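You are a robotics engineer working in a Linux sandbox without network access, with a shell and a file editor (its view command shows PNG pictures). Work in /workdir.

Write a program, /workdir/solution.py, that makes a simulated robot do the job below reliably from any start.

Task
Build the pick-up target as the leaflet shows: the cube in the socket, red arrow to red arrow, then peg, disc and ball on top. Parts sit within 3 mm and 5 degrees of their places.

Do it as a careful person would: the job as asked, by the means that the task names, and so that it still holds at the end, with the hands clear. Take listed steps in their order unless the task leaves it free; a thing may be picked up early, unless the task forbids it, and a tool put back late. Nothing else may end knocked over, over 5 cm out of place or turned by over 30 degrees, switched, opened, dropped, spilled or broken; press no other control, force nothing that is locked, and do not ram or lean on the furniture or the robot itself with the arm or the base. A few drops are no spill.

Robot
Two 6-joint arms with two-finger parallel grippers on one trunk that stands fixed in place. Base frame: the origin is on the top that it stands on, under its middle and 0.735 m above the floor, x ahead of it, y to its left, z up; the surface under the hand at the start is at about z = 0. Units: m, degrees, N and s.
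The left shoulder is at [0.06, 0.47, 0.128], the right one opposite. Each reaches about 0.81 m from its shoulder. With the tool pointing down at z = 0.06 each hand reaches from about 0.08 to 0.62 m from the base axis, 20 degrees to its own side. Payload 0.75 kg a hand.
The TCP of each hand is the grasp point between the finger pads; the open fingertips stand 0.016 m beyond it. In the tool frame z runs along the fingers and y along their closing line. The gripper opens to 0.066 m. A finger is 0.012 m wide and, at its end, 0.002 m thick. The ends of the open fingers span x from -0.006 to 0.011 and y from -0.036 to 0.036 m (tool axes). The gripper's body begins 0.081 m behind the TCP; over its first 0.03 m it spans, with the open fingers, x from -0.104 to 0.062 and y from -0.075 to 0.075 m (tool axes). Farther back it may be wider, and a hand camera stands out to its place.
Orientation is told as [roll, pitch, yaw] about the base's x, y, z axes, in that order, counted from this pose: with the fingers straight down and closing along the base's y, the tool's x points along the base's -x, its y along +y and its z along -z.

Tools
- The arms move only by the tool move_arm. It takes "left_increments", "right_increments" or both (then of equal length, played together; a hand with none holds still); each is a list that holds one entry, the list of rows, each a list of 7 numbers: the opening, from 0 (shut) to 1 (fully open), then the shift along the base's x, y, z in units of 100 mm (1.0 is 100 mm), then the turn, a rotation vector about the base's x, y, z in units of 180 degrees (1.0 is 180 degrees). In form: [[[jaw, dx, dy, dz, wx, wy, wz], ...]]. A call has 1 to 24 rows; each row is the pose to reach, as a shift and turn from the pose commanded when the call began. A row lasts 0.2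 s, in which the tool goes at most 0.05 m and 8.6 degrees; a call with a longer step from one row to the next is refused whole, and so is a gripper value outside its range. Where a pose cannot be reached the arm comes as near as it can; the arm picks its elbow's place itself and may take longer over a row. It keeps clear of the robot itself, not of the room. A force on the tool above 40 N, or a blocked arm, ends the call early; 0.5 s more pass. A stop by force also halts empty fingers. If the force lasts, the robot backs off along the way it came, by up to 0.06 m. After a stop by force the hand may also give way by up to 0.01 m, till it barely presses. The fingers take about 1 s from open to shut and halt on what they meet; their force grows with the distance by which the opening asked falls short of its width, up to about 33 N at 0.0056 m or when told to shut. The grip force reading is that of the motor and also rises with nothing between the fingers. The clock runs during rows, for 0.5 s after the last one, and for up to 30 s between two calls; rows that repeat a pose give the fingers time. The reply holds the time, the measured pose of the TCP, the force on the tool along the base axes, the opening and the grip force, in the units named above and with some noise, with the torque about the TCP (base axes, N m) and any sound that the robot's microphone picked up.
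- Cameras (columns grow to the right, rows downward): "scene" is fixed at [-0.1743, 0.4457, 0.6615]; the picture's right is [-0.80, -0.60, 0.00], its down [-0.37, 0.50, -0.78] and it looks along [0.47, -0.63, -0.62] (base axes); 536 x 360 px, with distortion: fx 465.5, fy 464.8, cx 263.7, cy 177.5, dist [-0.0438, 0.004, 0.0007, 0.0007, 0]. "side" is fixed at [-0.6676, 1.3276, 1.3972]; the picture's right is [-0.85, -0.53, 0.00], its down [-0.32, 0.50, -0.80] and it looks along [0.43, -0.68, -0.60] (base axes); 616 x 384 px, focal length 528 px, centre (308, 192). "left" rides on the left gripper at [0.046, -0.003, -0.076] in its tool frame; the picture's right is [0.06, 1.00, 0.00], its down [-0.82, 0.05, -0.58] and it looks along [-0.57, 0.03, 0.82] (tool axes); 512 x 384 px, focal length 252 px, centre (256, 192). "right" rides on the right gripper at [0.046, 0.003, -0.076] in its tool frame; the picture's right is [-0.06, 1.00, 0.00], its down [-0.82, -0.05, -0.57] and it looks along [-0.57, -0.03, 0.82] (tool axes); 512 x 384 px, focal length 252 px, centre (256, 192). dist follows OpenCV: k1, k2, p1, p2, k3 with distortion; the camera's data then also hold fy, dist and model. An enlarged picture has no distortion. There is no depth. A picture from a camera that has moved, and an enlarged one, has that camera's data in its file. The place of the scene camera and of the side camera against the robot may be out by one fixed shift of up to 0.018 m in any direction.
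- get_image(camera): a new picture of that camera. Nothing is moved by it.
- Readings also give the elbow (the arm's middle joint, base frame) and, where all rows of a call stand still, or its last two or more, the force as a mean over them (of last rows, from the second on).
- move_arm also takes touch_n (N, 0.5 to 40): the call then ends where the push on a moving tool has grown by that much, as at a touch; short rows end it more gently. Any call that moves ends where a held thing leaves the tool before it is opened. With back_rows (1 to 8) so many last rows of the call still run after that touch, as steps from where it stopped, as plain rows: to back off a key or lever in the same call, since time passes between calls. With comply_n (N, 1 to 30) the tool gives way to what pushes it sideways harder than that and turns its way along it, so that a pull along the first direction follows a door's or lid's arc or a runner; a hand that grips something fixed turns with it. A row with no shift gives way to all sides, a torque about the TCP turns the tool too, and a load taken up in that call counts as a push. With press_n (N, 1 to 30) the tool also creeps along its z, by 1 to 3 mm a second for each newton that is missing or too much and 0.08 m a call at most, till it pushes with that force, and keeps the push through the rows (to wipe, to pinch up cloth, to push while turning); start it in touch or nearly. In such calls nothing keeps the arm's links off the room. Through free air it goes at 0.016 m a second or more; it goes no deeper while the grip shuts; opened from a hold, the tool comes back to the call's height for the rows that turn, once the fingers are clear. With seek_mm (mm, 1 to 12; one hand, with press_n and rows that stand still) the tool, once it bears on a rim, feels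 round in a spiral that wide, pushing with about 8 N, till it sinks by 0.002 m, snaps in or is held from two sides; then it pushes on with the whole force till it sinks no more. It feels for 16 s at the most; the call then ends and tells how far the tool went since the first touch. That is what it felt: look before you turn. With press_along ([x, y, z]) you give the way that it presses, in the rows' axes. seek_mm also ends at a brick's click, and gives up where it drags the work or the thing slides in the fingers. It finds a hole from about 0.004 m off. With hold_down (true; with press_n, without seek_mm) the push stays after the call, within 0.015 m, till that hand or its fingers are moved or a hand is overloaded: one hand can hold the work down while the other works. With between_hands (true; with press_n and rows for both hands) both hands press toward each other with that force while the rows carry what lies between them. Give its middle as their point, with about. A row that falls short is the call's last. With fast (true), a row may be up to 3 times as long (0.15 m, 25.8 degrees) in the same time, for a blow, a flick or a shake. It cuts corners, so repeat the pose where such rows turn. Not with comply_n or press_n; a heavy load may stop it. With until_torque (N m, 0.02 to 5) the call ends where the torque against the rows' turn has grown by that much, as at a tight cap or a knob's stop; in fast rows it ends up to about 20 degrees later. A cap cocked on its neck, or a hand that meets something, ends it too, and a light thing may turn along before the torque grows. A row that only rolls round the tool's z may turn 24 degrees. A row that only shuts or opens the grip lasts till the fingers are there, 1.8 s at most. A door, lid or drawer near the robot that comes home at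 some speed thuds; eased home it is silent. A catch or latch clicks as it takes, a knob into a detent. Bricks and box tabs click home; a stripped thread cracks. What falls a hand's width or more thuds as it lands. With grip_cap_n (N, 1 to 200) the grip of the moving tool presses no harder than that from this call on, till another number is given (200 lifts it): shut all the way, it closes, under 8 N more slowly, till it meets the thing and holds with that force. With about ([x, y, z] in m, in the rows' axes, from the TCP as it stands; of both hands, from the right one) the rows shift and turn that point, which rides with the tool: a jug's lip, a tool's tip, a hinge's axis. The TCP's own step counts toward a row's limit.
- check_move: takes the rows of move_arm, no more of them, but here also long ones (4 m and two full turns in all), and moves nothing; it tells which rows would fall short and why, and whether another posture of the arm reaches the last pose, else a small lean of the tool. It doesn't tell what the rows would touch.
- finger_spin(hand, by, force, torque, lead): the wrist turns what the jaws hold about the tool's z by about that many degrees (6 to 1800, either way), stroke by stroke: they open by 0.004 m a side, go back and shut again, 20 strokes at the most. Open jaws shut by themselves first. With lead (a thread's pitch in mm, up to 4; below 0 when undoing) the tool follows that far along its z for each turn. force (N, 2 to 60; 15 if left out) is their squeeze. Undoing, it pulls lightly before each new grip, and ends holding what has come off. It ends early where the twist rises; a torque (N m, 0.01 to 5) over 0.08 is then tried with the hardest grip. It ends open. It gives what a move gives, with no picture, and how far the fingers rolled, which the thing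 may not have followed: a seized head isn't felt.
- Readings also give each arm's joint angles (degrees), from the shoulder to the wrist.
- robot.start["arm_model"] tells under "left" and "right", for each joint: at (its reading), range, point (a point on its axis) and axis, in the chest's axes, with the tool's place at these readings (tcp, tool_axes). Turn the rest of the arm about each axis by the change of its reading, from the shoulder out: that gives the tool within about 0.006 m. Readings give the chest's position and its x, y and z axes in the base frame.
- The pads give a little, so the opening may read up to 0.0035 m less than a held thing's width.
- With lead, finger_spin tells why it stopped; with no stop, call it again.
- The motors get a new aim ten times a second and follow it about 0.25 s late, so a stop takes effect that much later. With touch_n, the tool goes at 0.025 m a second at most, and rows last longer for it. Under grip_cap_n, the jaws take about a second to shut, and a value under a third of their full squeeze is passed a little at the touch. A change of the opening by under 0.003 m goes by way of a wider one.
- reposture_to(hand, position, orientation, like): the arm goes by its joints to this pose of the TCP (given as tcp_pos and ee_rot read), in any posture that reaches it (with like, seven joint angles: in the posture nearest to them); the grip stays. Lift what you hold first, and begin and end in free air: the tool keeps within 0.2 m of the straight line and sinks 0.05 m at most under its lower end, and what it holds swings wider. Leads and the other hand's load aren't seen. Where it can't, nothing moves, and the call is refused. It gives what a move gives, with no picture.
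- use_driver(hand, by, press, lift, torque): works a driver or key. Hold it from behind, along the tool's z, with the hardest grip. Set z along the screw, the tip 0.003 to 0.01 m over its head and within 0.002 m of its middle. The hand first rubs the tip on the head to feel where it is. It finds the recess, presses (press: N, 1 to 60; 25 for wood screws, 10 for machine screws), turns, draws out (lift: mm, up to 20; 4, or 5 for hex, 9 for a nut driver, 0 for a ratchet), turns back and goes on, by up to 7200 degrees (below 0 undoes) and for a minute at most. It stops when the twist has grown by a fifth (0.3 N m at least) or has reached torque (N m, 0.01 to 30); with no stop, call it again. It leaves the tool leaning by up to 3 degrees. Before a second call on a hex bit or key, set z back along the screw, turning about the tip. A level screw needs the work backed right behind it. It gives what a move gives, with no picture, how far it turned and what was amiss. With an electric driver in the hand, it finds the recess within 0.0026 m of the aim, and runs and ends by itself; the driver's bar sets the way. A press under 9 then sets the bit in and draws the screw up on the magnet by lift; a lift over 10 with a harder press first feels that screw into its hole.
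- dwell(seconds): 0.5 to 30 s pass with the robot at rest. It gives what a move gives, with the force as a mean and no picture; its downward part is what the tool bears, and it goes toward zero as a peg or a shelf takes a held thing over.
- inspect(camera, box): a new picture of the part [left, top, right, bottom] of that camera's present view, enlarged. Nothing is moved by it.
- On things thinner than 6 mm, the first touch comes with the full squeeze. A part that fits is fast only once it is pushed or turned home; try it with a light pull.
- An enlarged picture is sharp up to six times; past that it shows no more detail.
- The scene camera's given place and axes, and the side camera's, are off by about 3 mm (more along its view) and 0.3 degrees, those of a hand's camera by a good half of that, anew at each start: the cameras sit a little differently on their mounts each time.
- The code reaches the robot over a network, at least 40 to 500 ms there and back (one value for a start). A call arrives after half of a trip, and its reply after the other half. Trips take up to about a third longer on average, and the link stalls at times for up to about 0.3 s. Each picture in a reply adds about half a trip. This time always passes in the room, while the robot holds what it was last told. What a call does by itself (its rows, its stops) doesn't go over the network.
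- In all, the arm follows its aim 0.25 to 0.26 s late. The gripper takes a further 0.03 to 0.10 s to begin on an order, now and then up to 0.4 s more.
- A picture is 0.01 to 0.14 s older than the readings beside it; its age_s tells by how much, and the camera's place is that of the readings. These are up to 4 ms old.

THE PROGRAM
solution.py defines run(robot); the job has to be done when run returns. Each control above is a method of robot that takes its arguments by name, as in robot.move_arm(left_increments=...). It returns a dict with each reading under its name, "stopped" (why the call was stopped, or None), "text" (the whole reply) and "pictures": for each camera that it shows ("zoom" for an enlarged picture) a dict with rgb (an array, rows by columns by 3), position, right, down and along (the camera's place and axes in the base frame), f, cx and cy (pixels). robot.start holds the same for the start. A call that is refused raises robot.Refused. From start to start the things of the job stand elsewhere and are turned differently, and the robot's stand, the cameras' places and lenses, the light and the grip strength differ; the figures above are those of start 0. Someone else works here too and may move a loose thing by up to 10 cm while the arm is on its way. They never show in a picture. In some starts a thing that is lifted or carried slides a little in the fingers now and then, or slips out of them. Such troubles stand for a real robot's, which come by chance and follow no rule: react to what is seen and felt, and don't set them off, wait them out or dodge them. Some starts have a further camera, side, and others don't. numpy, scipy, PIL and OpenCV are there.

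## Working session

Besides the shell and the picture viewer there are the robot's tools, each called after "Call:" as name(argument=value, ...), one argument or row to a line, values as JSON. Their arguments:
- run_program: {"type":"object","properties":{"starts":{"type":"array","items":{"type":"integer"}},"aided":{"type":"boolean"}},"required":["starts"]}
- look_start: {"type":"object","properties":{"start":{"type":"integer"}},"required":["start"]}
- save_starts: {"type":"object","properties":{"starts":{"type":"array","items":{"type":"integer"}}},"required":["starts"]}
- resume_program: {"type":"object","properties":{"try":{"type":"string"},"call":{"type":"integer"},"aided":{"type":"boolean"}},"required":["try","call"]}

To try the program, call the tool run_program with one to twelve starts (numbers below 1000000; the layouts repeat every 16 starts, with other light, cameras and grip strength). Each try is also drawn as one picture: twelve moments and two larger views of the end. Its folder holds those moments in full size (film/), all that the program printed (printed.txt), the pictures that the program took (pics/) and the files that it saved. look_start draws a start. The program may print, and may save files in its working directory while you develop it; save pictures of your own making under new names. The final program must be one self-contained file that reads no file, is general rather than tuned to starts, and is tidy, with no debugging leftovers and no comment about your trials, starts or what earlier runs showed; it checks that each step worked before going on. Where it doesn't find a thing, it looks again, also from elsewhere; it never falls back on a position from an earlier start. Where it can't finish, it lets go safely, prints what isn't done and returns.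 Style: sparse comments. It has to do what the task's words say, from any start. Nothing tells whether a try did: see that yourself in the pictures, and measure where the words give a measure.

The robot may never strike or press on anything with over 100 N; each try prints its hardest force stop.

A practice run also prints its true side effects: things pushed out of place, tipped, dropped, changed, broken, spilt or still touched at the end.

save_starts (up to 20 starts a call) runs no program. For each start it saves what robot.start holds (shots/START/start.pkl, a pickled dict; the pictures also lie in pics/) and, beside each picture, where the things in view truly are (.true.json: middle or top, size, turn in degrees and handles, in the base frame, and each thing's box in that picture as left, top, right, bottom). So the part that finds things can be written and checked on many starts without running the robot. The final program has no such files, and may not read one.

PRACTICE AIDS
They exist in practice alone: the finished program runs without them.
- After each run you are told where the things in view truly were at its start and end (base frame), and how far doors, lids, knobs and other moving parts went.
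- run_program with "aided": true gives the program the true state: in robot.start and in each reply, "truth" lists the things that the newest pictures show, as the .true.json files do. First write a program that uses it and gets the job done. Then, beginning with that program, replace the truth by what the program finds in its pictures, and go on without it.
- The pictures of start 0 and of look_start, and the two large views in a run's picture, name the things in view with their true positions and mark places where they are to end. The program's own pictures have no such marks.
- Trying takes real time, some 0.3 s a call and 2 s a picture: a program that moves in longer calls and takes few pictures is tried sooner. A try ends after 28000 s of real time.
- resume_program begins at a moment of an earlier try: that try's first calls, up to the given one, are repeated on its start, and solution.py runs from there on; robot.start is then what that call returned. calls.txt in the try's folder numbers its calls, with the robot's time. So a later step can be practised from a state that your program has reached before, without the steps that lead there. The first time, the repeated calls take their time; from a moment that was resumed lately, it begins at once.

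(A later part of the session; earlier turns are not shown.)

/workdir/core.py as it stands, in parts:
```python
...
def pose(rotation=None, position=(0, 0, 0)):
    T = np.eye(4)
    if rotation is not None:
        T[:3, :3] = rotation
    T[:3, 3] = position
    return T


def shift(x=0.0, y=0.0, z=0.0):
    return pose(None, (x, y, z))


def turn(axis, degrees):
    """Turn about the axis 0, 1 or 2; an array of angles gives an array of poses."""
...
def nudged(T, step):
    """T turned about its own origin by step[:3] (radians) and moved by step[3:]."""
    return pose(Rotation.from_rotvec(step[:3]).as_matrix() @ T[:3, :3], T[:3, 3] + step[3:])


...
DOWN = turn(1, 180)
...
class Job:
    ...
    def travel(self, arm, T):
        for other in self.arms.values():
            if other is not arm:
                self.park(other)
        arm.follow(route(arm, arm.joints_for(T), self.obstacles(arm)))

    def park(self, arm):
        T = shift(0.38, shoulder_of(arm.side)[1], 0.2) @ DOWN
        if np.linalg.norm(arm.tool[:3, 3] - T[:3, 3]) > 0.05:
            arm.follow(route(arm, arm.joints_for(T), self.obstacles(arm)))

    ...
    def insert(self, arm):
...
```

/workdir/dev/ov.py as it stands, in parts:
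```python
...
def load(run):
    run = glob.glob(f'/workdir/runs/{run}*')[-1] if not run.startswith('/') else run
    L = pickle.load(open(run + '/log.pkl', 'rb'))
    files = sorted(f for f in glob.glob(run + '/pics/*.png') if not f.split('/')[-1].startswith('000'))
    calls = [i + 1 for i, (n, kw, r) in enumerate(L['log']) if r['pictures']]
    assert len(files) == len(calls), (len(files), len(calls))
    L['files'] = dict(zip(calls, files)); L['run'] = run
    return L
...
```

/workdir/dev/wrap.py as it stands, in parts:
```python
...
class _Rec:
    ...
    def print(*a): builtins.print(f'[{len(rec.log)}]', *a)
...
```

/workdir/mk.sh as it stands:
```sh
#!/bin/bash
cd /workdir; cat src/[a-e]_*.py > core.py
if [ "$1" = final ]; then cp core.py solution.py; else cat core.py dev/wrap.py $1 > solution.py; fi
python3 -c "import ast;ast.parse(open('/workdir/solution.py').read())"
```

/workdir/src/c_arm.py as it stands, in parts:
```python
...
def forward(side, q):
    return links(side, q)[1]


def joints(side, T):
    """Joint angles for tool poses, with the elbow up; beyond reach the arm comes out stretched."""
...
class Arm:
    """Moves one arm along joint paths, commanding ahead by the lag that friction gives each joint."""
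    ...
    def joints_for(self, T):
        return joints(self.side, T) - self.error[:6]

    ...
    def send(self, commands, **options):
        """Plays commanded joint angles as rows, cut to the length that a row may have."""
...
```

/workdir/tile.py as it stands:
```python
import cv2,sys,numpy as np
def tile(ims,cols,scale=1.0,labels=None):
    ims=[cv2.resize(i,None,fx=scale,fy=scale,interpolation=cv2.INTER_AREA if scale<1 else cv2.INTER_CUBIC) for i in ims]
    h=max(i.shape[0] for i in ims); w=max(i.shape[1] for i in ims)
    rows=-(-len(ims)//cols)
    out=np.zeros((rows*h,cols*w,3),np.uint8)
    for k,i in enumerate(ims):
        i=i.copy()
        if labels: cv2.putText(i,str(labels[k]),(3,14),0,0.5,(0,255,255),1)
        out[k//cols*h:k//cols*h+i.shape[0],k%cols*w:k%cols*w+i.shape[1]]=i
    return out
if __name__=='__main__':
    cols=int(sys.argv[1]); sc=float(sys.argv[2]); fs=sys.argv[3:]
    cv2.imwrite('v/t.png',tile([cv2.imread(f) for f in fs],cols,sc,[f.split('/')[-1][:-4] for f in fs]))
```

```bash
cd /workdir && sort -k5,5n -s runs/010_start8/printed.txt | cut -c1-200
```

```text
[8] left -0.05 mode 0 n 4 pred [0.11 0.24] got [-0.05  2.81 -6.08] dq [-0.09  0.4   0.36  0.05  0.18 -0.17] half [0.18 0.99 0.37 0.18 0.17 0.24]
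[36] left -0.05 mode 0 n 5 pred [0.32 0.2 ] got [-0.75 -0.59 -0.13] dq [ 0.16 -0.09  0.2  -0.07 -0.28  0.18] half [0.16 0.87 0.16 0.2  0.21 0.21]
[77] left -0.05 mode 0 n 2 pred [-0.05  0.14] got [-0.56  1.13  0.43] dq [ 0.05 -0.28  0.41 -0.07 -0.1  -0.02] half [0.17 0.81 0.18 0.17 0.24 0.2 ]
[126] left -0.05 mode 0 n 3 pred [0.06 0.39] got [0.02 0.22 2.37] dq [ 0.05 -0.25  0.02 -0.1  -0.02 -0.12] half [0.17 0.89 0.12 0.17 0.23 0.21]
[150] left 0.08 mode 0 n 5 pred [ 0.02 -0.  ] got [-0.29 -0.68 -1.  ] dq [ 0.13  0.25 -0.18 -0.1   0.07  0.13] half [0.23 0.94 0.44 0.15 0.44 0.07]
[178] left 0.08 mode 0 n 2 pred [0.42 0.05] got [ 0.28  0.38 -0.58] dq [-0.01 -0.05  0.18  0.01 -0.13  0.03] half [0.18 0.8  0.23 0.13 0.42 0.14]
[208] left 0.08 mode 0 n 8 pred [ 0.04 -0.2 ] got [ 0.44 -0.87  2.37] dq [-0.   -0.25 -0.09  0.   -0.04 -0.1 ] half [0.18 0.74 0.36 0.14 0.33 0.15]
[234] left 0.08 mode 0 n 3 pred [-0.1   0.34] got [0.05 0.46 1.92] dq [-0.02 -0.3   0.06  0.   -0.03 -0.04] half [0.18 0.66 0.34 0.12 0.31 0.13]
[294] right 0.05 mode 0 n 8 pred [ 0.36 -0.12] got [-0.35 -1.35  2.34] dq [-0.01 -0.29  0.04  0.09  0.33 -0.02] half [0.13 0.74 0.17 0.11 0.13 0.2 ]
[319] right 0.05 mode 0 n 8 pred [ 0.32 -0.18] got [-0.38  1.95  0.87] dq [ 0.19 -0.1   0.08 -0.11 -0.49  0.31] half [0.12 1.01 0.33 0.11 0.25 0.23]
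[357] right 0.05 mode 0 n 13 pred [-0.28  0.2 ] got [-0.73  1.82 -0.54] dq [ 0.09  0.19 -0.21  0.01 -0.14  0.01] half [0.15 0.94 0.33 0.11 0.39 0.16]
[385] right 0.05 mode 0 n 5 pred [-0.21 -0.01] got [-0.4  -0.33 -1.65] dq [-0.02  0.08  0.15  0.06 -0.07 -0.02] half [0.13 1.04 0.32 0.08 0.36 0.15]
[404] right -0.08 mode 0 n 3 pred [-0.37  0.04] got [ 0.06 -0.55 -0.69] dq [-0.2   0.05  0.09  0.21 -0.01 -0.29] half [0.19 0.78 0.55 0.1  0.38 0.17]
[445] right -0.08 mode 0 n 2 pred [-0.26  0.06] got [-1.44 -0.27 -0.19] dq [ 0.   -0.1   0.2   0.21 -0.03 -0.  ] half [0.15 0.67 0.29 0.14 0.28 0.16]
[477] right -0.08 mode 0 n 5 pred [0.03 0.31] got [0.49 1.38 2.08] dq [-0.04 -0.14 -0.19  0.11 -0.02 -0.12] half [0.1  0.75 0.26 0.14 0.38 0.13]
[503] right -0.08 mode 0 n 2 pred [-0.05 -0.09] got [-0.72 -0.37 -1.58] dq [-0.16  0.1   0.21  0.42 -0.11 -0.36] half [0.14 0.75 0.38 0.21 0.24 0.11]
[15] left -0.05 mode 1 n 3 pred [ 0.09 -0.36] got [-0.79  0.19 -2.69] dq [0.04 0.17 0.18 0.06 0.   0.05] half [0.19 0.99 0.58 0.19 0.2  0.22]
[41] left -0.05 mode 1 n 1 pred [-0.13 -0.06] got [-0.31  0.99 -1.88] dq [ 0.03  0.08  0.18 -0.12  0.07  0.27] half [0.19 0.87 0.22 0.18 0.21 0.17]
[95] left -0.05 mode 1 n 14 pred [-0.13 -0.55] got [-0.85 -0.08 -1.03] dq [ 0.    0.12 -0.05  0.12  0.2  -0.08] half [0.21 0.89 0.12 0.17 0.22 0.21]
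[132] left -0.05 mode 1 n 2 pred [-0.41  0.2 ] got [-0.33  1.1  -1.61] dq [ 0.01  0.2  -0.08 -0.11  0.26  0.13] half [0.18 0.9  0.18 0.15 0.26 0.19]
[168] left 0.08 mode 1 n 14 pred [0.05 0.58] got [-0.63  1.55 -2.19] dq [ 0.01  0.24  0.07 -0.    0.16 -0.05] half [0.17 0.92 0.27 0.15 0.47 0.16]
[188] left 0.08 mode 1 n 6 pred [-0.19 -0.13] got [ 0.46 -0.78  1.06] dq [ 0.02 -0.14 -0.01 -0.09 -0.19  0.03] half [0.14 0.76 0.23 0.14 0.39 0.14]
[213] left 0.08 mode 1 n 1 pred [-0.06 -0.27] got [ 0.38 -0.22  0.49] dq [-0.   -0.12  0.07 -0.09 -0.11  0.15] half [0.2  0.73 0.3  0.14 0.33 0.16]
[251] left 0.08 mode 1 n 13 pred [-0.46 -0.09] got [ 0.06 -0.58  1.48] dq [ 0.03 -0.32  0.17 -0.09 -0.35 -0.04] half [0.2  0.74 0.42 0.16 0.38 0.15]
[301] right 0.05 mode 1 n 3 pred [-0.25 -0.25] got [0.35 0.57 2.15] dq [-0.   -0.18 -0.06 -0.07 -0.16 -0.09] half [0.14 0.82 0.31 0.11 0.17 0.22]
[328] right 0.05 mode 1 n 5 pred [ 0.21 -0.42] got [1.03 0.25 2.61] dq [-0.02 -0.38  0.23 -0.08 -0.4  -0.  ] half [0.18 1.03 0.12 0.11 0.25 0.24]
[366] right 0.05 mode 1 n 5 pred [-0.03 -0.17] got [ 0.43 -0.33  2.06] dq [-0.   -0.2  -0.02 -0.12  0.04 -0.08] half [0.12 0.91 0.2  0.1  0.37 0.17]
[392] right 0.05 mode 1 n 3 pred [-0.03 -0.21] got [ 0.4   0.95 -0.09] dq [ 0.04 -0.16  0.35 -0.11 -0.62  0.07] half [0.12 0.88 0.45 0.08 0.4  0.17]
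[409] right -0.08 mode 1 n 1 pred [-0.08 -0.13] got [0.55 0.56 1.29] dq [ 0.03 -0.23  0.08 -0.09 -0.3  -0.02] half [0.19 0.77 0.53 0.1  0.35 0.15]
[450] right -0.08 mode 1 n 1 pred [0.36 0.05] got [0.28 0.14 1.01] dq [-0.04 -0.17  0.07  0.1  -0.07 -0.04] half [0.13 0.62 0.3  0.14 0.23 0.12]
[483] right -0.08 mode 1 n 2 pred [0.28 0.38] got [0.62 0.79 0.53] dq [-0.02 -0.06 -0.02  0.01 -0.09 -0.03] half [0.08 0.76 0.34 0.14 0.36 0.11]
[509] right -0.08 mode 1 n 2 pred [0.09 0.1 ] got [-0.05  0.2  -0.68] dq [-0.03  0.06  0.06  0.1  -0.07 -0.05] half [0.17 0.75 0.42 0.24 0.24 0.18]
[28] left -0.05 mode 2 n 5 pred [-0.02  0.08] got [-0.6   0.26 -0.26] dq [ 0.02 -0.1   0.22  0.07 -0.12  0.03] half [0.13 0.77 0.27 0.19 0.21 0.21]
[72] left -0.05 mode 2 n 14 pred [-0.73  1.43] got [-0.99  2.37 -1.08] dq [-0.01  0.18 -0.14  0.01  0.35 -0.09] half [0.17 0.95 0.14 0.19 0.2  0.21]
[120] left -0.05 mode 2 n 11 pred [-0.14 -0.08] got [ 0.11 -0.23 -1.14] dq [ 0.    0.13 -0.01 -0.05 -0.06  0.03] half [0.19 1.06 0.12 0.17 0.24 0.2 ]
[141] left -0.05 mode 2 n 3 pred [-0.36 -0.25] got [-0.46 -0.67  1.5 ] dq [ 0.01  0.06 -0.38  0.04  0.28  0.01] half [0.18 0.94 0.34 0.15 0.38 0.14]
[173] left 0.08 mode 2 n 1 pred [0.43 0.13] got [ 0.72 -1.13  0.96] dq [ 0.05 -0.11 -0.02  0.01 -0.26  0.01] half [0.2  0.9  0.17 0.13 0.42 0.16]
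[197] left 0.08 mode 2 n 3 pred [ 0.21 -0.33] got [-0.07 -0.02 -0.48] dq [0.01 0.06 0.   0.   0.08 0.06] half [0.19 0.72 0.2  0.14 0.37 0.14]
[228] left 0.08 mode 2 n 6 pred [-0.23 -0.29] got [-0.5  -1.65  2.25] dq [ 0.01 -0.28 -0.    0.21 -0.21 -0.12] half [0.19 0.72 0.31 0.13 0.31 0.15]
[280] left 0.08 mode 2 n 13 pred [ 0.1  -0.24] got [-0.37  0.63 -0.91] dq [-0.01  0.15 -0.04 -0.    0.27 -0.06] half [0.17 0.74 0.33 0.19 0.37 0.08]
[308] right 0.05 mode 2 n 2 pred [0.11 0.26] got [ 0.34  0.81 -1.23] dq [-0.01  0.19 -0.1   0.03 -0.07 -0.1 ] half [0.14 1.03 0.6  0.11 0.2  0.25]
[341] right 0.05 mode 2 n 5 pred [-0.26  0.02] got [-0.45 -1.06 -2.36] dq [-0.03  0.17  0.11  0.02  0.13 -0.  ] half [0.12 0.89 0.36 0.11 0.4  0.16]
[377] right 0.05 mode 2 n 4 pred [-0.02  0.18] got [0.52 1.8  0.76] dq [ 0.02 -0.22  0.3  -0.05 -0.68 -0.06] half [0.15 0.9  0.12 0.08 0.34 0.16]
[397] right 0.05 mode 2 n 1 pred [0.11 0.41] got [ 0.42 -0.33 -0.46] dq [ 0.02  0.2  -0.28 -0.17  0.39  0.04] half [0.12 0.89 0.52 0.08 0.39 0.17]
[440] right -0.08 mode 2 n 14 pred [-0.32 -0.16] got [-0.32  0.05  0.06] dq [ 0.01 -0.06  0.07  0.01 -0.13  0.06] half [0.12 0.68 0.26 0.07 0.3  0.08]
[469] right -0.08 mode 2 n 8 pred [0.43 0.1 ] got [-0.45 -0.94 -0.76] dq [-0.03  0.12 -0.02  0.1   0.34 -0.04] half [0.1  0.76 0.36 0.14 0.39 0.13]
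[498] right -0.08 mode 2 n 6 pred [-0.17  0.27] got [-0.4  -0.55 -0.29] dq [-0.03 -0.01  0.07 -0.    0.12 -0.11] half [0.09 0.74 0.37 0.14 0.3  0.1 ]
[540] right -0.08 mode 2 n 14 pred [0.08 0.01] got [0.95 0.44 1.47] dq [ 0.04 -0.19 -0.03 -0.2  -0.14  0.03] half [0.17 0.76 0.34 0.23 0.24 0.19]
[541] cpu 3 sim 630.8
```

```bash
cd /workdir && cat > dev/seq2.py <<'EOF'
import sys; sys.path.insert(0,'/workdir/dev')
from ov import *
np.set_printoptions(precision=2,suppress=True,linewidth=220,floatmode='fixed')
L=load(sys.argv[1]); side=sys.argv[2]; a,b=int(sys.argv[3]),int(sys.argv[4])
def rd(r):
    R=Rotation.from_euler('xyz',r[side+'_ee_rot'],degrees=True).as_matrix()
    return pose(R,r[side+'_tcp_pos'])@DOWN
class R: start=L['start']
cmd=forward(side,Arm(R,side).command); pc=pq=0
for i,(n,kw,r) in enumerate(L['log']):
    if n=='move_arm' and side+'_increments' in kw:
        row=np.array(kw[side+'_increments'][0][-1]); rows=len(kw[side+'_increments'][0])
        cmd=nudged(cmd,np.r_[row[4:]*np.pi,row[1:4]/10])
    elif n=='dwell': rows=0
    else: continue
    c=joints(side,cmd); q=np.delete(r[side+'_joint angles'],2)
    if a<=i+1<=b: print(i+1,rows,r['time_s'],'dcmd',c-pc,'dq',q-pq,'e',c-q,'p',np.array(r[side+'_tcp_pos'])*1000)
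    pc,pq=c,q
EOF
python3 dev/seq2.py 010 right 340 400
```

```text
340 1 399.4 dcmd [ 0.13  0.00  0.13 -0.03 -0.20 -0.02] dq [0.00 0.00 0.00 0.00 0.00 0.00] e [ 0.11 -1.95 -0.12 -0.12 -0.28  0.12] p [248.40  50.80 147.80]
341 4 400.9 dcmd [ 0.00  2.43  0.00  0.00 -0.00  0.00] dq [0.00 1.00 0.00 0.00 0.20 0.00] e [ 0.11 -0.52 -0.12 -0.12 -0.48  0.12] p [248.40  50.20 137.70]
342 4 402.3 dcmd [-0.24  0.82 -9.49 -0.29  8.56 -0.35] dq [-0.10  0.40 -8.50 -0.10  7.80 -0.20] e [-0.03 -0.11 -1.12 -0.31  0.28 -0.03] p [248.80  49.30 178.40]
343 6 404.2 dcmd [ 0.33 -3.44  9.64 -0.06 -8.21  0.66] dq [ 0.00 -1.40  8.10 -0.20 -7.40  0.30] e [ 0.30 -2.15  0.42 -0.17 -0.53  0.33] p [249.70  49.80 149.80]
344 1 405.2 dcmd [-0.69 -0.00  0.28  0.00  0.00 -0.00] dq [-0.30 -0.20  0.90  0.00 -0.50  0.00] e [-0.09 -1.95 -0.20 -0.17 -0.03  0.33] p [252.10  47.40 147.00]
345 1 406.0 dcmd [-0.05  0.00  0.00  0.00  0.00  0.00] dq [0.00 0.00 0.00 0.00 0.10 0.00] e [-0.14 -1.95 -0.20 -0.17 -0.13  0.33] p [252.10  47.10 147.30]
346 1 406.9 dcmd [-0.05  0.00 -0.68 -0.00 -0.00  0.00] dq [-0.20 -0.10 -0.40  0.00  0.40  0.10] e [ 0.01 -1.85 -0.48 -0.17 -0.53  0.23] p [253.70  47.00 149.80]
347 1 407.8 dcmd [ 0.39  2.14 -0.00  0.00  0.00 -0.00] dq [ 0.20  0.40 -0.10  0.00 -0.70  0.20] e [ 0.20 -0.11 -0.38 -0.17  0.17  0.03] p [252.80  49.40 146.40]
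348 1 408.7 dcmd [-0.35 -0.00  1.04 -0.00 -0.00 -0.00] dq [-0.10  0.40  0.40  0.10  0.60 -0.20] e [-0.05 -0.51  0.26 -0.27 -0.43  0.23] p [253.00  46.50 140.10]
349 1 409.5 dcmd [ 0.00 -1.84 -1.08  0.00 -0.00  0.00] dq [-0.10 -0.30 -0.30 -0.10 -0.20  0.00] e [ 0.05 -2.05 -0.51 -0.17 -0.23  0.23] p [253.60  47.30 144.50]
350 1 410.6 dcmd [ 0.27  0.00  0.00  0.00  0.00 -0.00] dq [ 0.00 -0.10  0.00  0.10 -0.10  0.10] e [ 0.32 -1.95 -0.51 -0.27 -0.13  0.13] p [253.70  48.10 146.50]
351 1 411.5 dcmd [ 0.00  0.00  1.12 -0.00  0.00 -0.00] dq [ 0.20  0.00  0.10 -0.20  0.10  0.10] e [ 0.12 -1.95  0.51 -0.07 -0.23  0.03] p [252.40  47.90 145.80]
352 1 412.4 dcmd [-0.19 -0.00 -0.08 -0.00 -0.00  0.00] dq [ 0.00 -0.10  0.20  0.00  0.00  0.00] e [-0.07 -1.85  0.23 -0.07 -0.23  0.03] p [252.20  47.00 144.70]
353 1 413.2 dcmd [-0.05  0.00 -1.00  0.00 -0.00 -0.00] dq [-0.10  0.00 -0.40  0.10  0.10 -0.10] e [-0.02 -1.85 -0.37 -0.17 -0.33  0.13] p [253.70  47.70 147.60]
354 1 414.2 dcmd [ 0.30  0.00  1.05  0.00  0.00 -0.00] dq [ 0.00  0.00  0.70  0.00 -0.20  0.00] e [ 0.28 -1.85 -0.01 -0.17 -0.13  0.13] p [253.10  46.20 143.50]
355 1 415.0 dcmd [ 0.03 -0.00 -0.83 -0.00 -0.00  0.00] dq [ 0.00 -0.10 -0.40  0.00  0.20 -0.10] e [ 0.31 -1.75 -0.44 -0.17 -0.33  0.23] p [252.50  46.50 146.10]
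356 1 415.9 dcmd [ 0.00  0.00 -0.20  0.00  0.00 -0.00] dq [ 0.00  0.00 -0.10  0.00  0.00  0.00] e [ 0.31 -1.75 -0.54 -0.17 -0.33  0.23] p [252.70  47.40 147.50]
357 4 417.3 dcmd [ 0.00  2.41 -0.00  0.00  0.00  0.00] dq [ 0.20  1.00 -0.30 -0.10  0.00  0.10] e [ 0.11 -0.34 -0.24 -0.07 -0.33  0.13] p [252.30  49.10 139.50]
358 4 418.8 dcmd [ 0.31  0.87 -9.22  0.32  8.39 -0.67] dq [ 0.20  0.80 -8.70  0.40  8.00 -0.30] e [ 0.22 -0.26 -0.76 -0.15  0.06 -0.24] p [248.50  49.00 177.10]
359 5 420.4 dcmd [-0.62 -2.97  8.47 -0.29 -7.86 -0.27] dq [-0.50 -1.20  7.30 -0.10 -7.10 -0.50] e [ 0.10 -2.03  0.41 -0.34 -0.69 -0.01] p [254.00  49.60 150.50]
360 2 421.5 dcmd [-0.20  2.20  0.16 -0.00 -0.00  0.00] dq [-0.10  0.70  0.70 -0.20 -0.30  0.00] e [ 0.00 -0.53 -0.12 -0.14 -0.39 -0.01] p [254.90  47.80 139.70]
361 2 422.6 dcmd [ 0.00 -1.93 -0.55  0.00  0.00 -0.00] dq [ 0.00  0.00 -0.80  0.00  0.30 -0.10] e [ 0.00 -2.46  0.13 -0.14 -0.69  0.09] p [256.10  49.30 145.10]
362 2 423.7 dcmd [ 0.37  0.00  0.33 -0.00  0.00  0.00] dq [ 0.10 -0.60  0.60  0.00 -0.60  0.00] e [ 0.28 -1.86 -0.13 -0.14 -0.09  0.09] p [254.90  49.60 147.20]
363 2 424.7 dcmd [-0.34 -0.00  0.55  0.00 -0.00 -0.00] dq [-0.10  0.00  0.20  0.10  0.10 -0.10] e [ 0.03 -1.86  0.21 -0.24 -0.19  0.19] p [255.60  48.40 146.40]
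364 2 425.8 dcmd [ 0.24  0.00  0.00 -0.00  0.00  0.00] dq [0.00 0.00 0.10 0.00 0.00 0.00] e [ 0.27 -1.86  0.11 -0.24 -0.19  0.19] p [255.10  48.10 145.90]
365 1 426.8 dcmd [-0.12  0.00 -0.16  0.08 -0.04 -0.11] dq [ 0.00 -0.10  0.10  0.00  0.10  0.00] e [ 0.14 -1.76 -0.15 -0.16 -0.33  0.07] p [255.00  47.80 146.00]
366 4 428.2 dcmd [ 0.00  1.99 -0.00  0.00  0.00  0.00] dq [ 0.00  0.40 -0.10 -0.10 -0.10  0.00] e [ 0.14 -0.18 -0.05 -0.06 -0.23  0.07] p [255.50  48.00 142.10]
367 4 429.7 dcmd [ 0.68  0.45 -8.62  0.12  7.73  0.64] dq [ 0.60  0.90 -8.60  0.30  8.00  0.30] e [ 0.23 -0.62 -0.07 -0.24 -0.50  0.41] p [248.80  48.90 178.80]
368 6 431.7 dcmd [ 0.23 -3.14  8.80 -0.30 -8.10  0.52] dq [ 0.30 -1.40  8.10 -0.50 -7.80  0.90] e [ 0.15 -2.37  0.64 -0.05 -0.80  0.03] p [248.30  51.50 150.50]
369 2 432.8 dcmd [-0.25  0.00  0.49  0.00  0.00 -0.00] dq [ 0.00 -0.30  1.10  0.00 -0.60  0.00] e [-0.09 -2.07  0.03 -0.05 -0.20  0.03] p [247.20  50.20 147.40]
370 1 433.6 dcmd [ 0.19 -0.00  0.12 -0.02 -0.33 -0.06] dq [ 0.00 -0.10  0.10  0.00  0.00  0.00] e [ 0.10 -1.97  0.05 -0.07 -0.53 -0.03] p [247.20  50.10 147.60]
371 2 434.7 dcmd [-0.28  0.00  0.28  0.00  0.00 -0.00] dq [-0.10  0.00  0.30  0.00 -0.50  0.00] e [-0.08 -1.97  0.03 -0.07 -0.03 -0.03] p [248.40  50.10 146.30]
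372 1 435.5 dcmd [ 0.16  0.00 -0.06 -0.02 -0.33 -0.00] dq [0.00 0.00 0.00 0.00 0.00 0.00] e [ 0.08 -1.97 -0.03 -0.09 -0.37 -0.03] p [248.40  50.00 146.50]
373 2 436.6 dcmd [0.00 0.00 0.39 0.00 0.00 0.00] dq [ 0.00  0.00  0.40  0.00 -0.30  0.00] e [ 0.08 -1.97 -0.04 -0.09 -0.07 -0.03] p [248.30  50.10 144.20]
374 1 437.4 dcmd [ 0.00 -0.00 -0.13  0.02 -0.24  0.01] dq [ 0.00 -0.10 -0.10  0.00  0.20  0.00] e [ 0.08 -1.87 -0.06 -0.07 -0.50 -0.02] p [248.30  49.70 145.30]
375 2 438.5 dcmd [ 0.00  0.00  0.46 -0.00  0.00 -0.00] dq [ 0.00  0.00  0.70  0.00 -0.60  0.00] e [ 0.08 -1.87 -0.30 -0.07  0.10 -0.02] p [248.00  49.60 142.10]
376 1 439.4 dcmd [ 0.01  0.00  0.13 -0.00 -0.53  0.03] dq [ 0.00 -0.10 -0.20  0.00  0.20  0.00] e [ 0.09 -1.77  0.03 -0.07 -0.63  0.01] p [248.10  49.20 142.90]
377 4 440.8 dcmd [ 0.00  1.66  0.00  0.00 -0.00 -0.00] dq [ 0.00  0.20  0.30  0.00 -0.60  0.00] e [ 0.09 -0.30 -0.27 -0.07 -0.03  0.01] p [248.50  50.50 140.70]
378 4 442.2 dcmd [ -0.46   1.42 -10.46   0.43   9.30  -0.92] dq [-0.30  1.20 -9.70  0.30  9.10 -1.00] e [-0.06 -0.08 -1.03  0.06  0.16  0.08] p [250.00  48.50 179.00]
379 6 444.1 dcmd [ 0.39 -3.12  8.63  0.05 -7.85  0.73] dq [ 0.20 -0.90  6.90  0.10 -6.90  0.50] e [ 0.12 -2.30  0.69  0.01 -0.78  0.32] p [249.30  51.80 151.80]
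380 1 445.0 dcmd [-0.33  2.45 -0.21 -0.00  0.00  0.00] dq [-0.10  0.00  1.00  0.10 -1.00  0.30] e [-0.11  0.14 -0.52 -0.09  0.22  0.02] p [250.00  52.00 146.70]
381 1 445.8 dcmd [ 0.00 -0.00  0.93 -0.00 -0.00 -0.00] dq [-0.10  0.40  0.10  0.10  0.20 -0.10] e [-0.01 -0.26  0.32 -0.19  0.02  0.12] p [250.20  50.80 142.10]
382 1 446.9 dcmd [ 0.23 -2.44  0.02  0.00  0.00  0.00] dq [ 0.10 -0.40  0.10 -0.10  0.50  0.10] e [ 0.12 -2.30  0.24 -0.09 -0.48  0.02] p [248.60  48.90 144.90]
383 1 447.9 dcmd [ 0.00  2.43 -0.89 -0.00 -0.00  0.00] dq [ 0.00  0.30  0.10  0.00 -0.40  0.00] e [ 0.12 -0.16 -0.75 -0.09 -0.08  0.02] p [248.90  50.30 141.80]
384 1 448.7 dcmd [ 0.00 -0.00  0.03  0.00 -0.00 -0.00] dq [ 0.00  0.20 -0.10  0.00  0.00  0.00] e [ 0.12 -0.36 -0.62 -0.09 -0.08  0.02] p [249.10  50.70 141.30]
385 4 450.2 dcmd [ 0.00  0.30 -0.00  0.00  0.00  0.00] dq [ 0.00  0.30 -0.10  0.00  0.10  0.00] e [ 0.12 -0.37 -0.52 -0.09 -0.18  0.02] p [249.00  50.50 138.40]
386 4 451.6 dcmd [-0.27  0.67 -8.82 -0.20  7.83 -0.50] dq [-0.10  0.60 -8.00 -0.10  7.20 -0.10] e [-0.05 -0.29 -1.35 -0.18  0.44 -0.38] p [249.80  49.90 174.60]
387 5 453.3 dcmd [-0.07 -4.37 10.31 -0.00 -8.29 -0.15] dq [ 0.00 -2.20  8.00 -0.10 -6.80 -0.40] e [-0.12 -2.47  0.96 -0.08 -1.05 -0.13] p [250.20  48.20 153.80]
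388 2 454.4 dcmd [0.35 3.01 0.00 0.00 0.00 0.00] dq [ 0.00  0.90  1.30  0.00 -1.00 -0.30] e [ 0.23 -0.36 -0.34 -0.08 -0.05  0.17] p [250.00  48.00 138.60]
389 2 455.4 dcmd [ 0.03 -2.75  0.00 -0.00 -0.00 -0.00] dq [ 0.20 -1.10 -0.20  0.00  0.20  0.00] e [ 0.07 -2.01 -0.14 -0.08 -0.25  0.17] p [248.20  47.60 150.20]
390 2 456.5 dcmd [-0.31  2.21 -0.43  0.00 -0.00 -0.00] dq [-0.20  0.50  0.10  0.00 -0.10  0.10] e [-0.05 -0.30 -0.68 -0.08 -0.15  0.07] p [249.40  48.00 144.40]
391 1 457.4 dcmd [ 0.10  0.00  0.51  0.10 -0.32 -0.12] dq [ 0.00  0.10 -0.10  0.00 -0.30  0.00] e [ 0.05 -0.40 -0.07  0.01 -0.17 -0.04] p [249.70  49.10 144.30]
392 4 458.8 dcmd [-0.00  0.45  0.00  0.00  0.00 -0.00] dq [ 0.00  0.30  0.40  0.00 -0.30  0.00] e [ 0.05 -0.25 -0.47  0.01  0.13 -0.04] p [249.70  49.00 139.90]
393 4 460.3 dcmd [  0.00   1.32 -10.41   0.05   8.70   0.39] dq [ 0.00  1.20 -9.80  0.10  8.70  0.20] e [ 0.05 -0.13 -1.08 -0.04  0.13  0.14] p [249.60  49.30 179.20]
394 6 462.2 dcmd [ 0.48 -0.35  7.63 -0.26 -7.20  0.45] dq [ 0.30 -0.10  6.60  0.00 -6.80  0.40] e [ 0.23 -0.38 -0.05 -0.30 -0.27  0.19] p [248.30  53.90 145.90]
395 2 463.2 dcmd [0.00 0.00 0.37 0.00 0.00 0.00] dq [ 0.10  0.10  0.10 -0.10  0.00  0.00] e [ 0.13 -0.48  0.22 -0.20 -0.27  0.19] p [248.00  53.60 144.40]
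396 1 464.1 dcmd [-0.08 -0.00 -0.60 -0.01  0.20 -0.21] dq [0.00 0.00 0.10 0.00 0.00 0.00] e [ 0.05 -0.48 -0.48 -0.21 -0.07 -0.01] p [248.00  53.50 144.30]
397 4 465.8 dcmd [ 0.00  0.55 -0.00 -0.00  0.00  0.00] dq [ 0.00  0.50 -0.10 -0.10  0.20  0.00] e [ 0.05 -0.42 -0.38 -0.11 -0.27 -0.01] p [248.30  53.10 139.60]
398 4 467.2 dcmd [-0.45 -0.13 -7.85  0.12  7.43 -0.58] dq [-0.40 -0.30 -7.00  0.10  6.70 -0.40] e [ 0.00 -0.26 -1.23 -0.09  0.46 -0.19] p [250.30  49.50 179.50]
399 16 471.2 dcmd [ -10.09  -24.64   37.97    9.53   -7.02 -100.69] dq [ -10.10  -23.10   36.30    9.20   -6.00 -100.60] e [ 0.01 -1.80  0.45  0.24 -0.56 -0.28] p [251.40 -79.60 184.30]
400 7 473.2 dcmd [-0.04  2.78  5.17  0.23 -5.84 -0.93] dq [ 0.00  1.40  5.10  0.40 -5.60 -1.10] e [-0.03 -0.41  0.52  0.08 -0.80 -0.11] p [250.60 -79.90 147.70]
```

```bash
cd /workdir && cat > dev/e6.py <<'EOF'
def _run(robot):
    job = Job(robot); side = 'right'; s = 1
    arm = job.arms[side]; job.park(job.arms['left'])
    T0 = shift(0.25, 0.05, 0.15) @ turn(2, 60) @ turn(1, -8) @ DOWN
    job.travel(arm, shift(z=0.03) @ T0)
    hi = arm.command.copy(); lo = hi + arm.joints_for(T0) - arm.joints_for(shift(z=0.03) @ T0)
    def ramp(to, n, still=0):
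        a = arm.command.copy(); arm.send([a + (to - a) * (k + 1) / n for k in range(n)] + [to] * still)
    for still in (0, 0, 5, 5):
        for to in (lo, hi):
            ramp(to, 5, still)
            for k in range(3): arm.send([arm.command])
    ramp(lo, 5, 5)
    for j, size in ((1, 2.6), (2, 1.4), (4, 1.0), (0, 0.6)):
        for n in (1, 10):
            for k in range(3):
                for sign in (1, -1):
                    ramp(arm.command + np.eye(6)[j] * sign * size, n)
EOF
./mk.sh dev/e6.py
```

```text
(no output)
```

Call:
run_program(
  starts=[8],
  aided=true,
)

```text
start 8: the program ran to its end; ended at 132 s after 83 calls; force stops 0; side effects: none; picture: runs/011_start8/film.png
truly, at the start (base frame, m): drilled cube middle [0.162, 0.189, 0.025], turned 94.0 degrees; round peg middle [0.255, -0.212, 0.048], turned 90.0 degrees; cup disc middle [0.247, 0.195, 0.013], turned -7.0 degrees; hard ball middle [0.318, -0.159, 0.025], turned 150.0 degrees; leaflet middle [0.48, -0.077, 0.133], turned -93.0 degrees; tennis ball middle [0.565, -0.45, 0.033], turned -90.0 degrees; camera middle [0.535, 0.45, 0.044], turned -65.0 degrees; clipboard middle [0.365, -0.57, 0.009], turned -93.0 degrees
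truly, at the end (base frame, m): drilled cube middle [0.162, 0.189, 0.025], turned 94.0 degrees; round peg middle [0.255, -0.212, 0.048], turned 90.0 degrees; cup disc middle [0.247, 0.195, 0.013], turned -7.0 degrees; hard ball middle [0.318, -0.159, 0.025], turned 150.0 degrees; camera middle [0.535, 0.45, 0.044], turned -65.0 degrees; leaflet middle [0.48, -0.077, 0.133], turned -93.0 degrees
[83] cpu 0 sim 132.0
```

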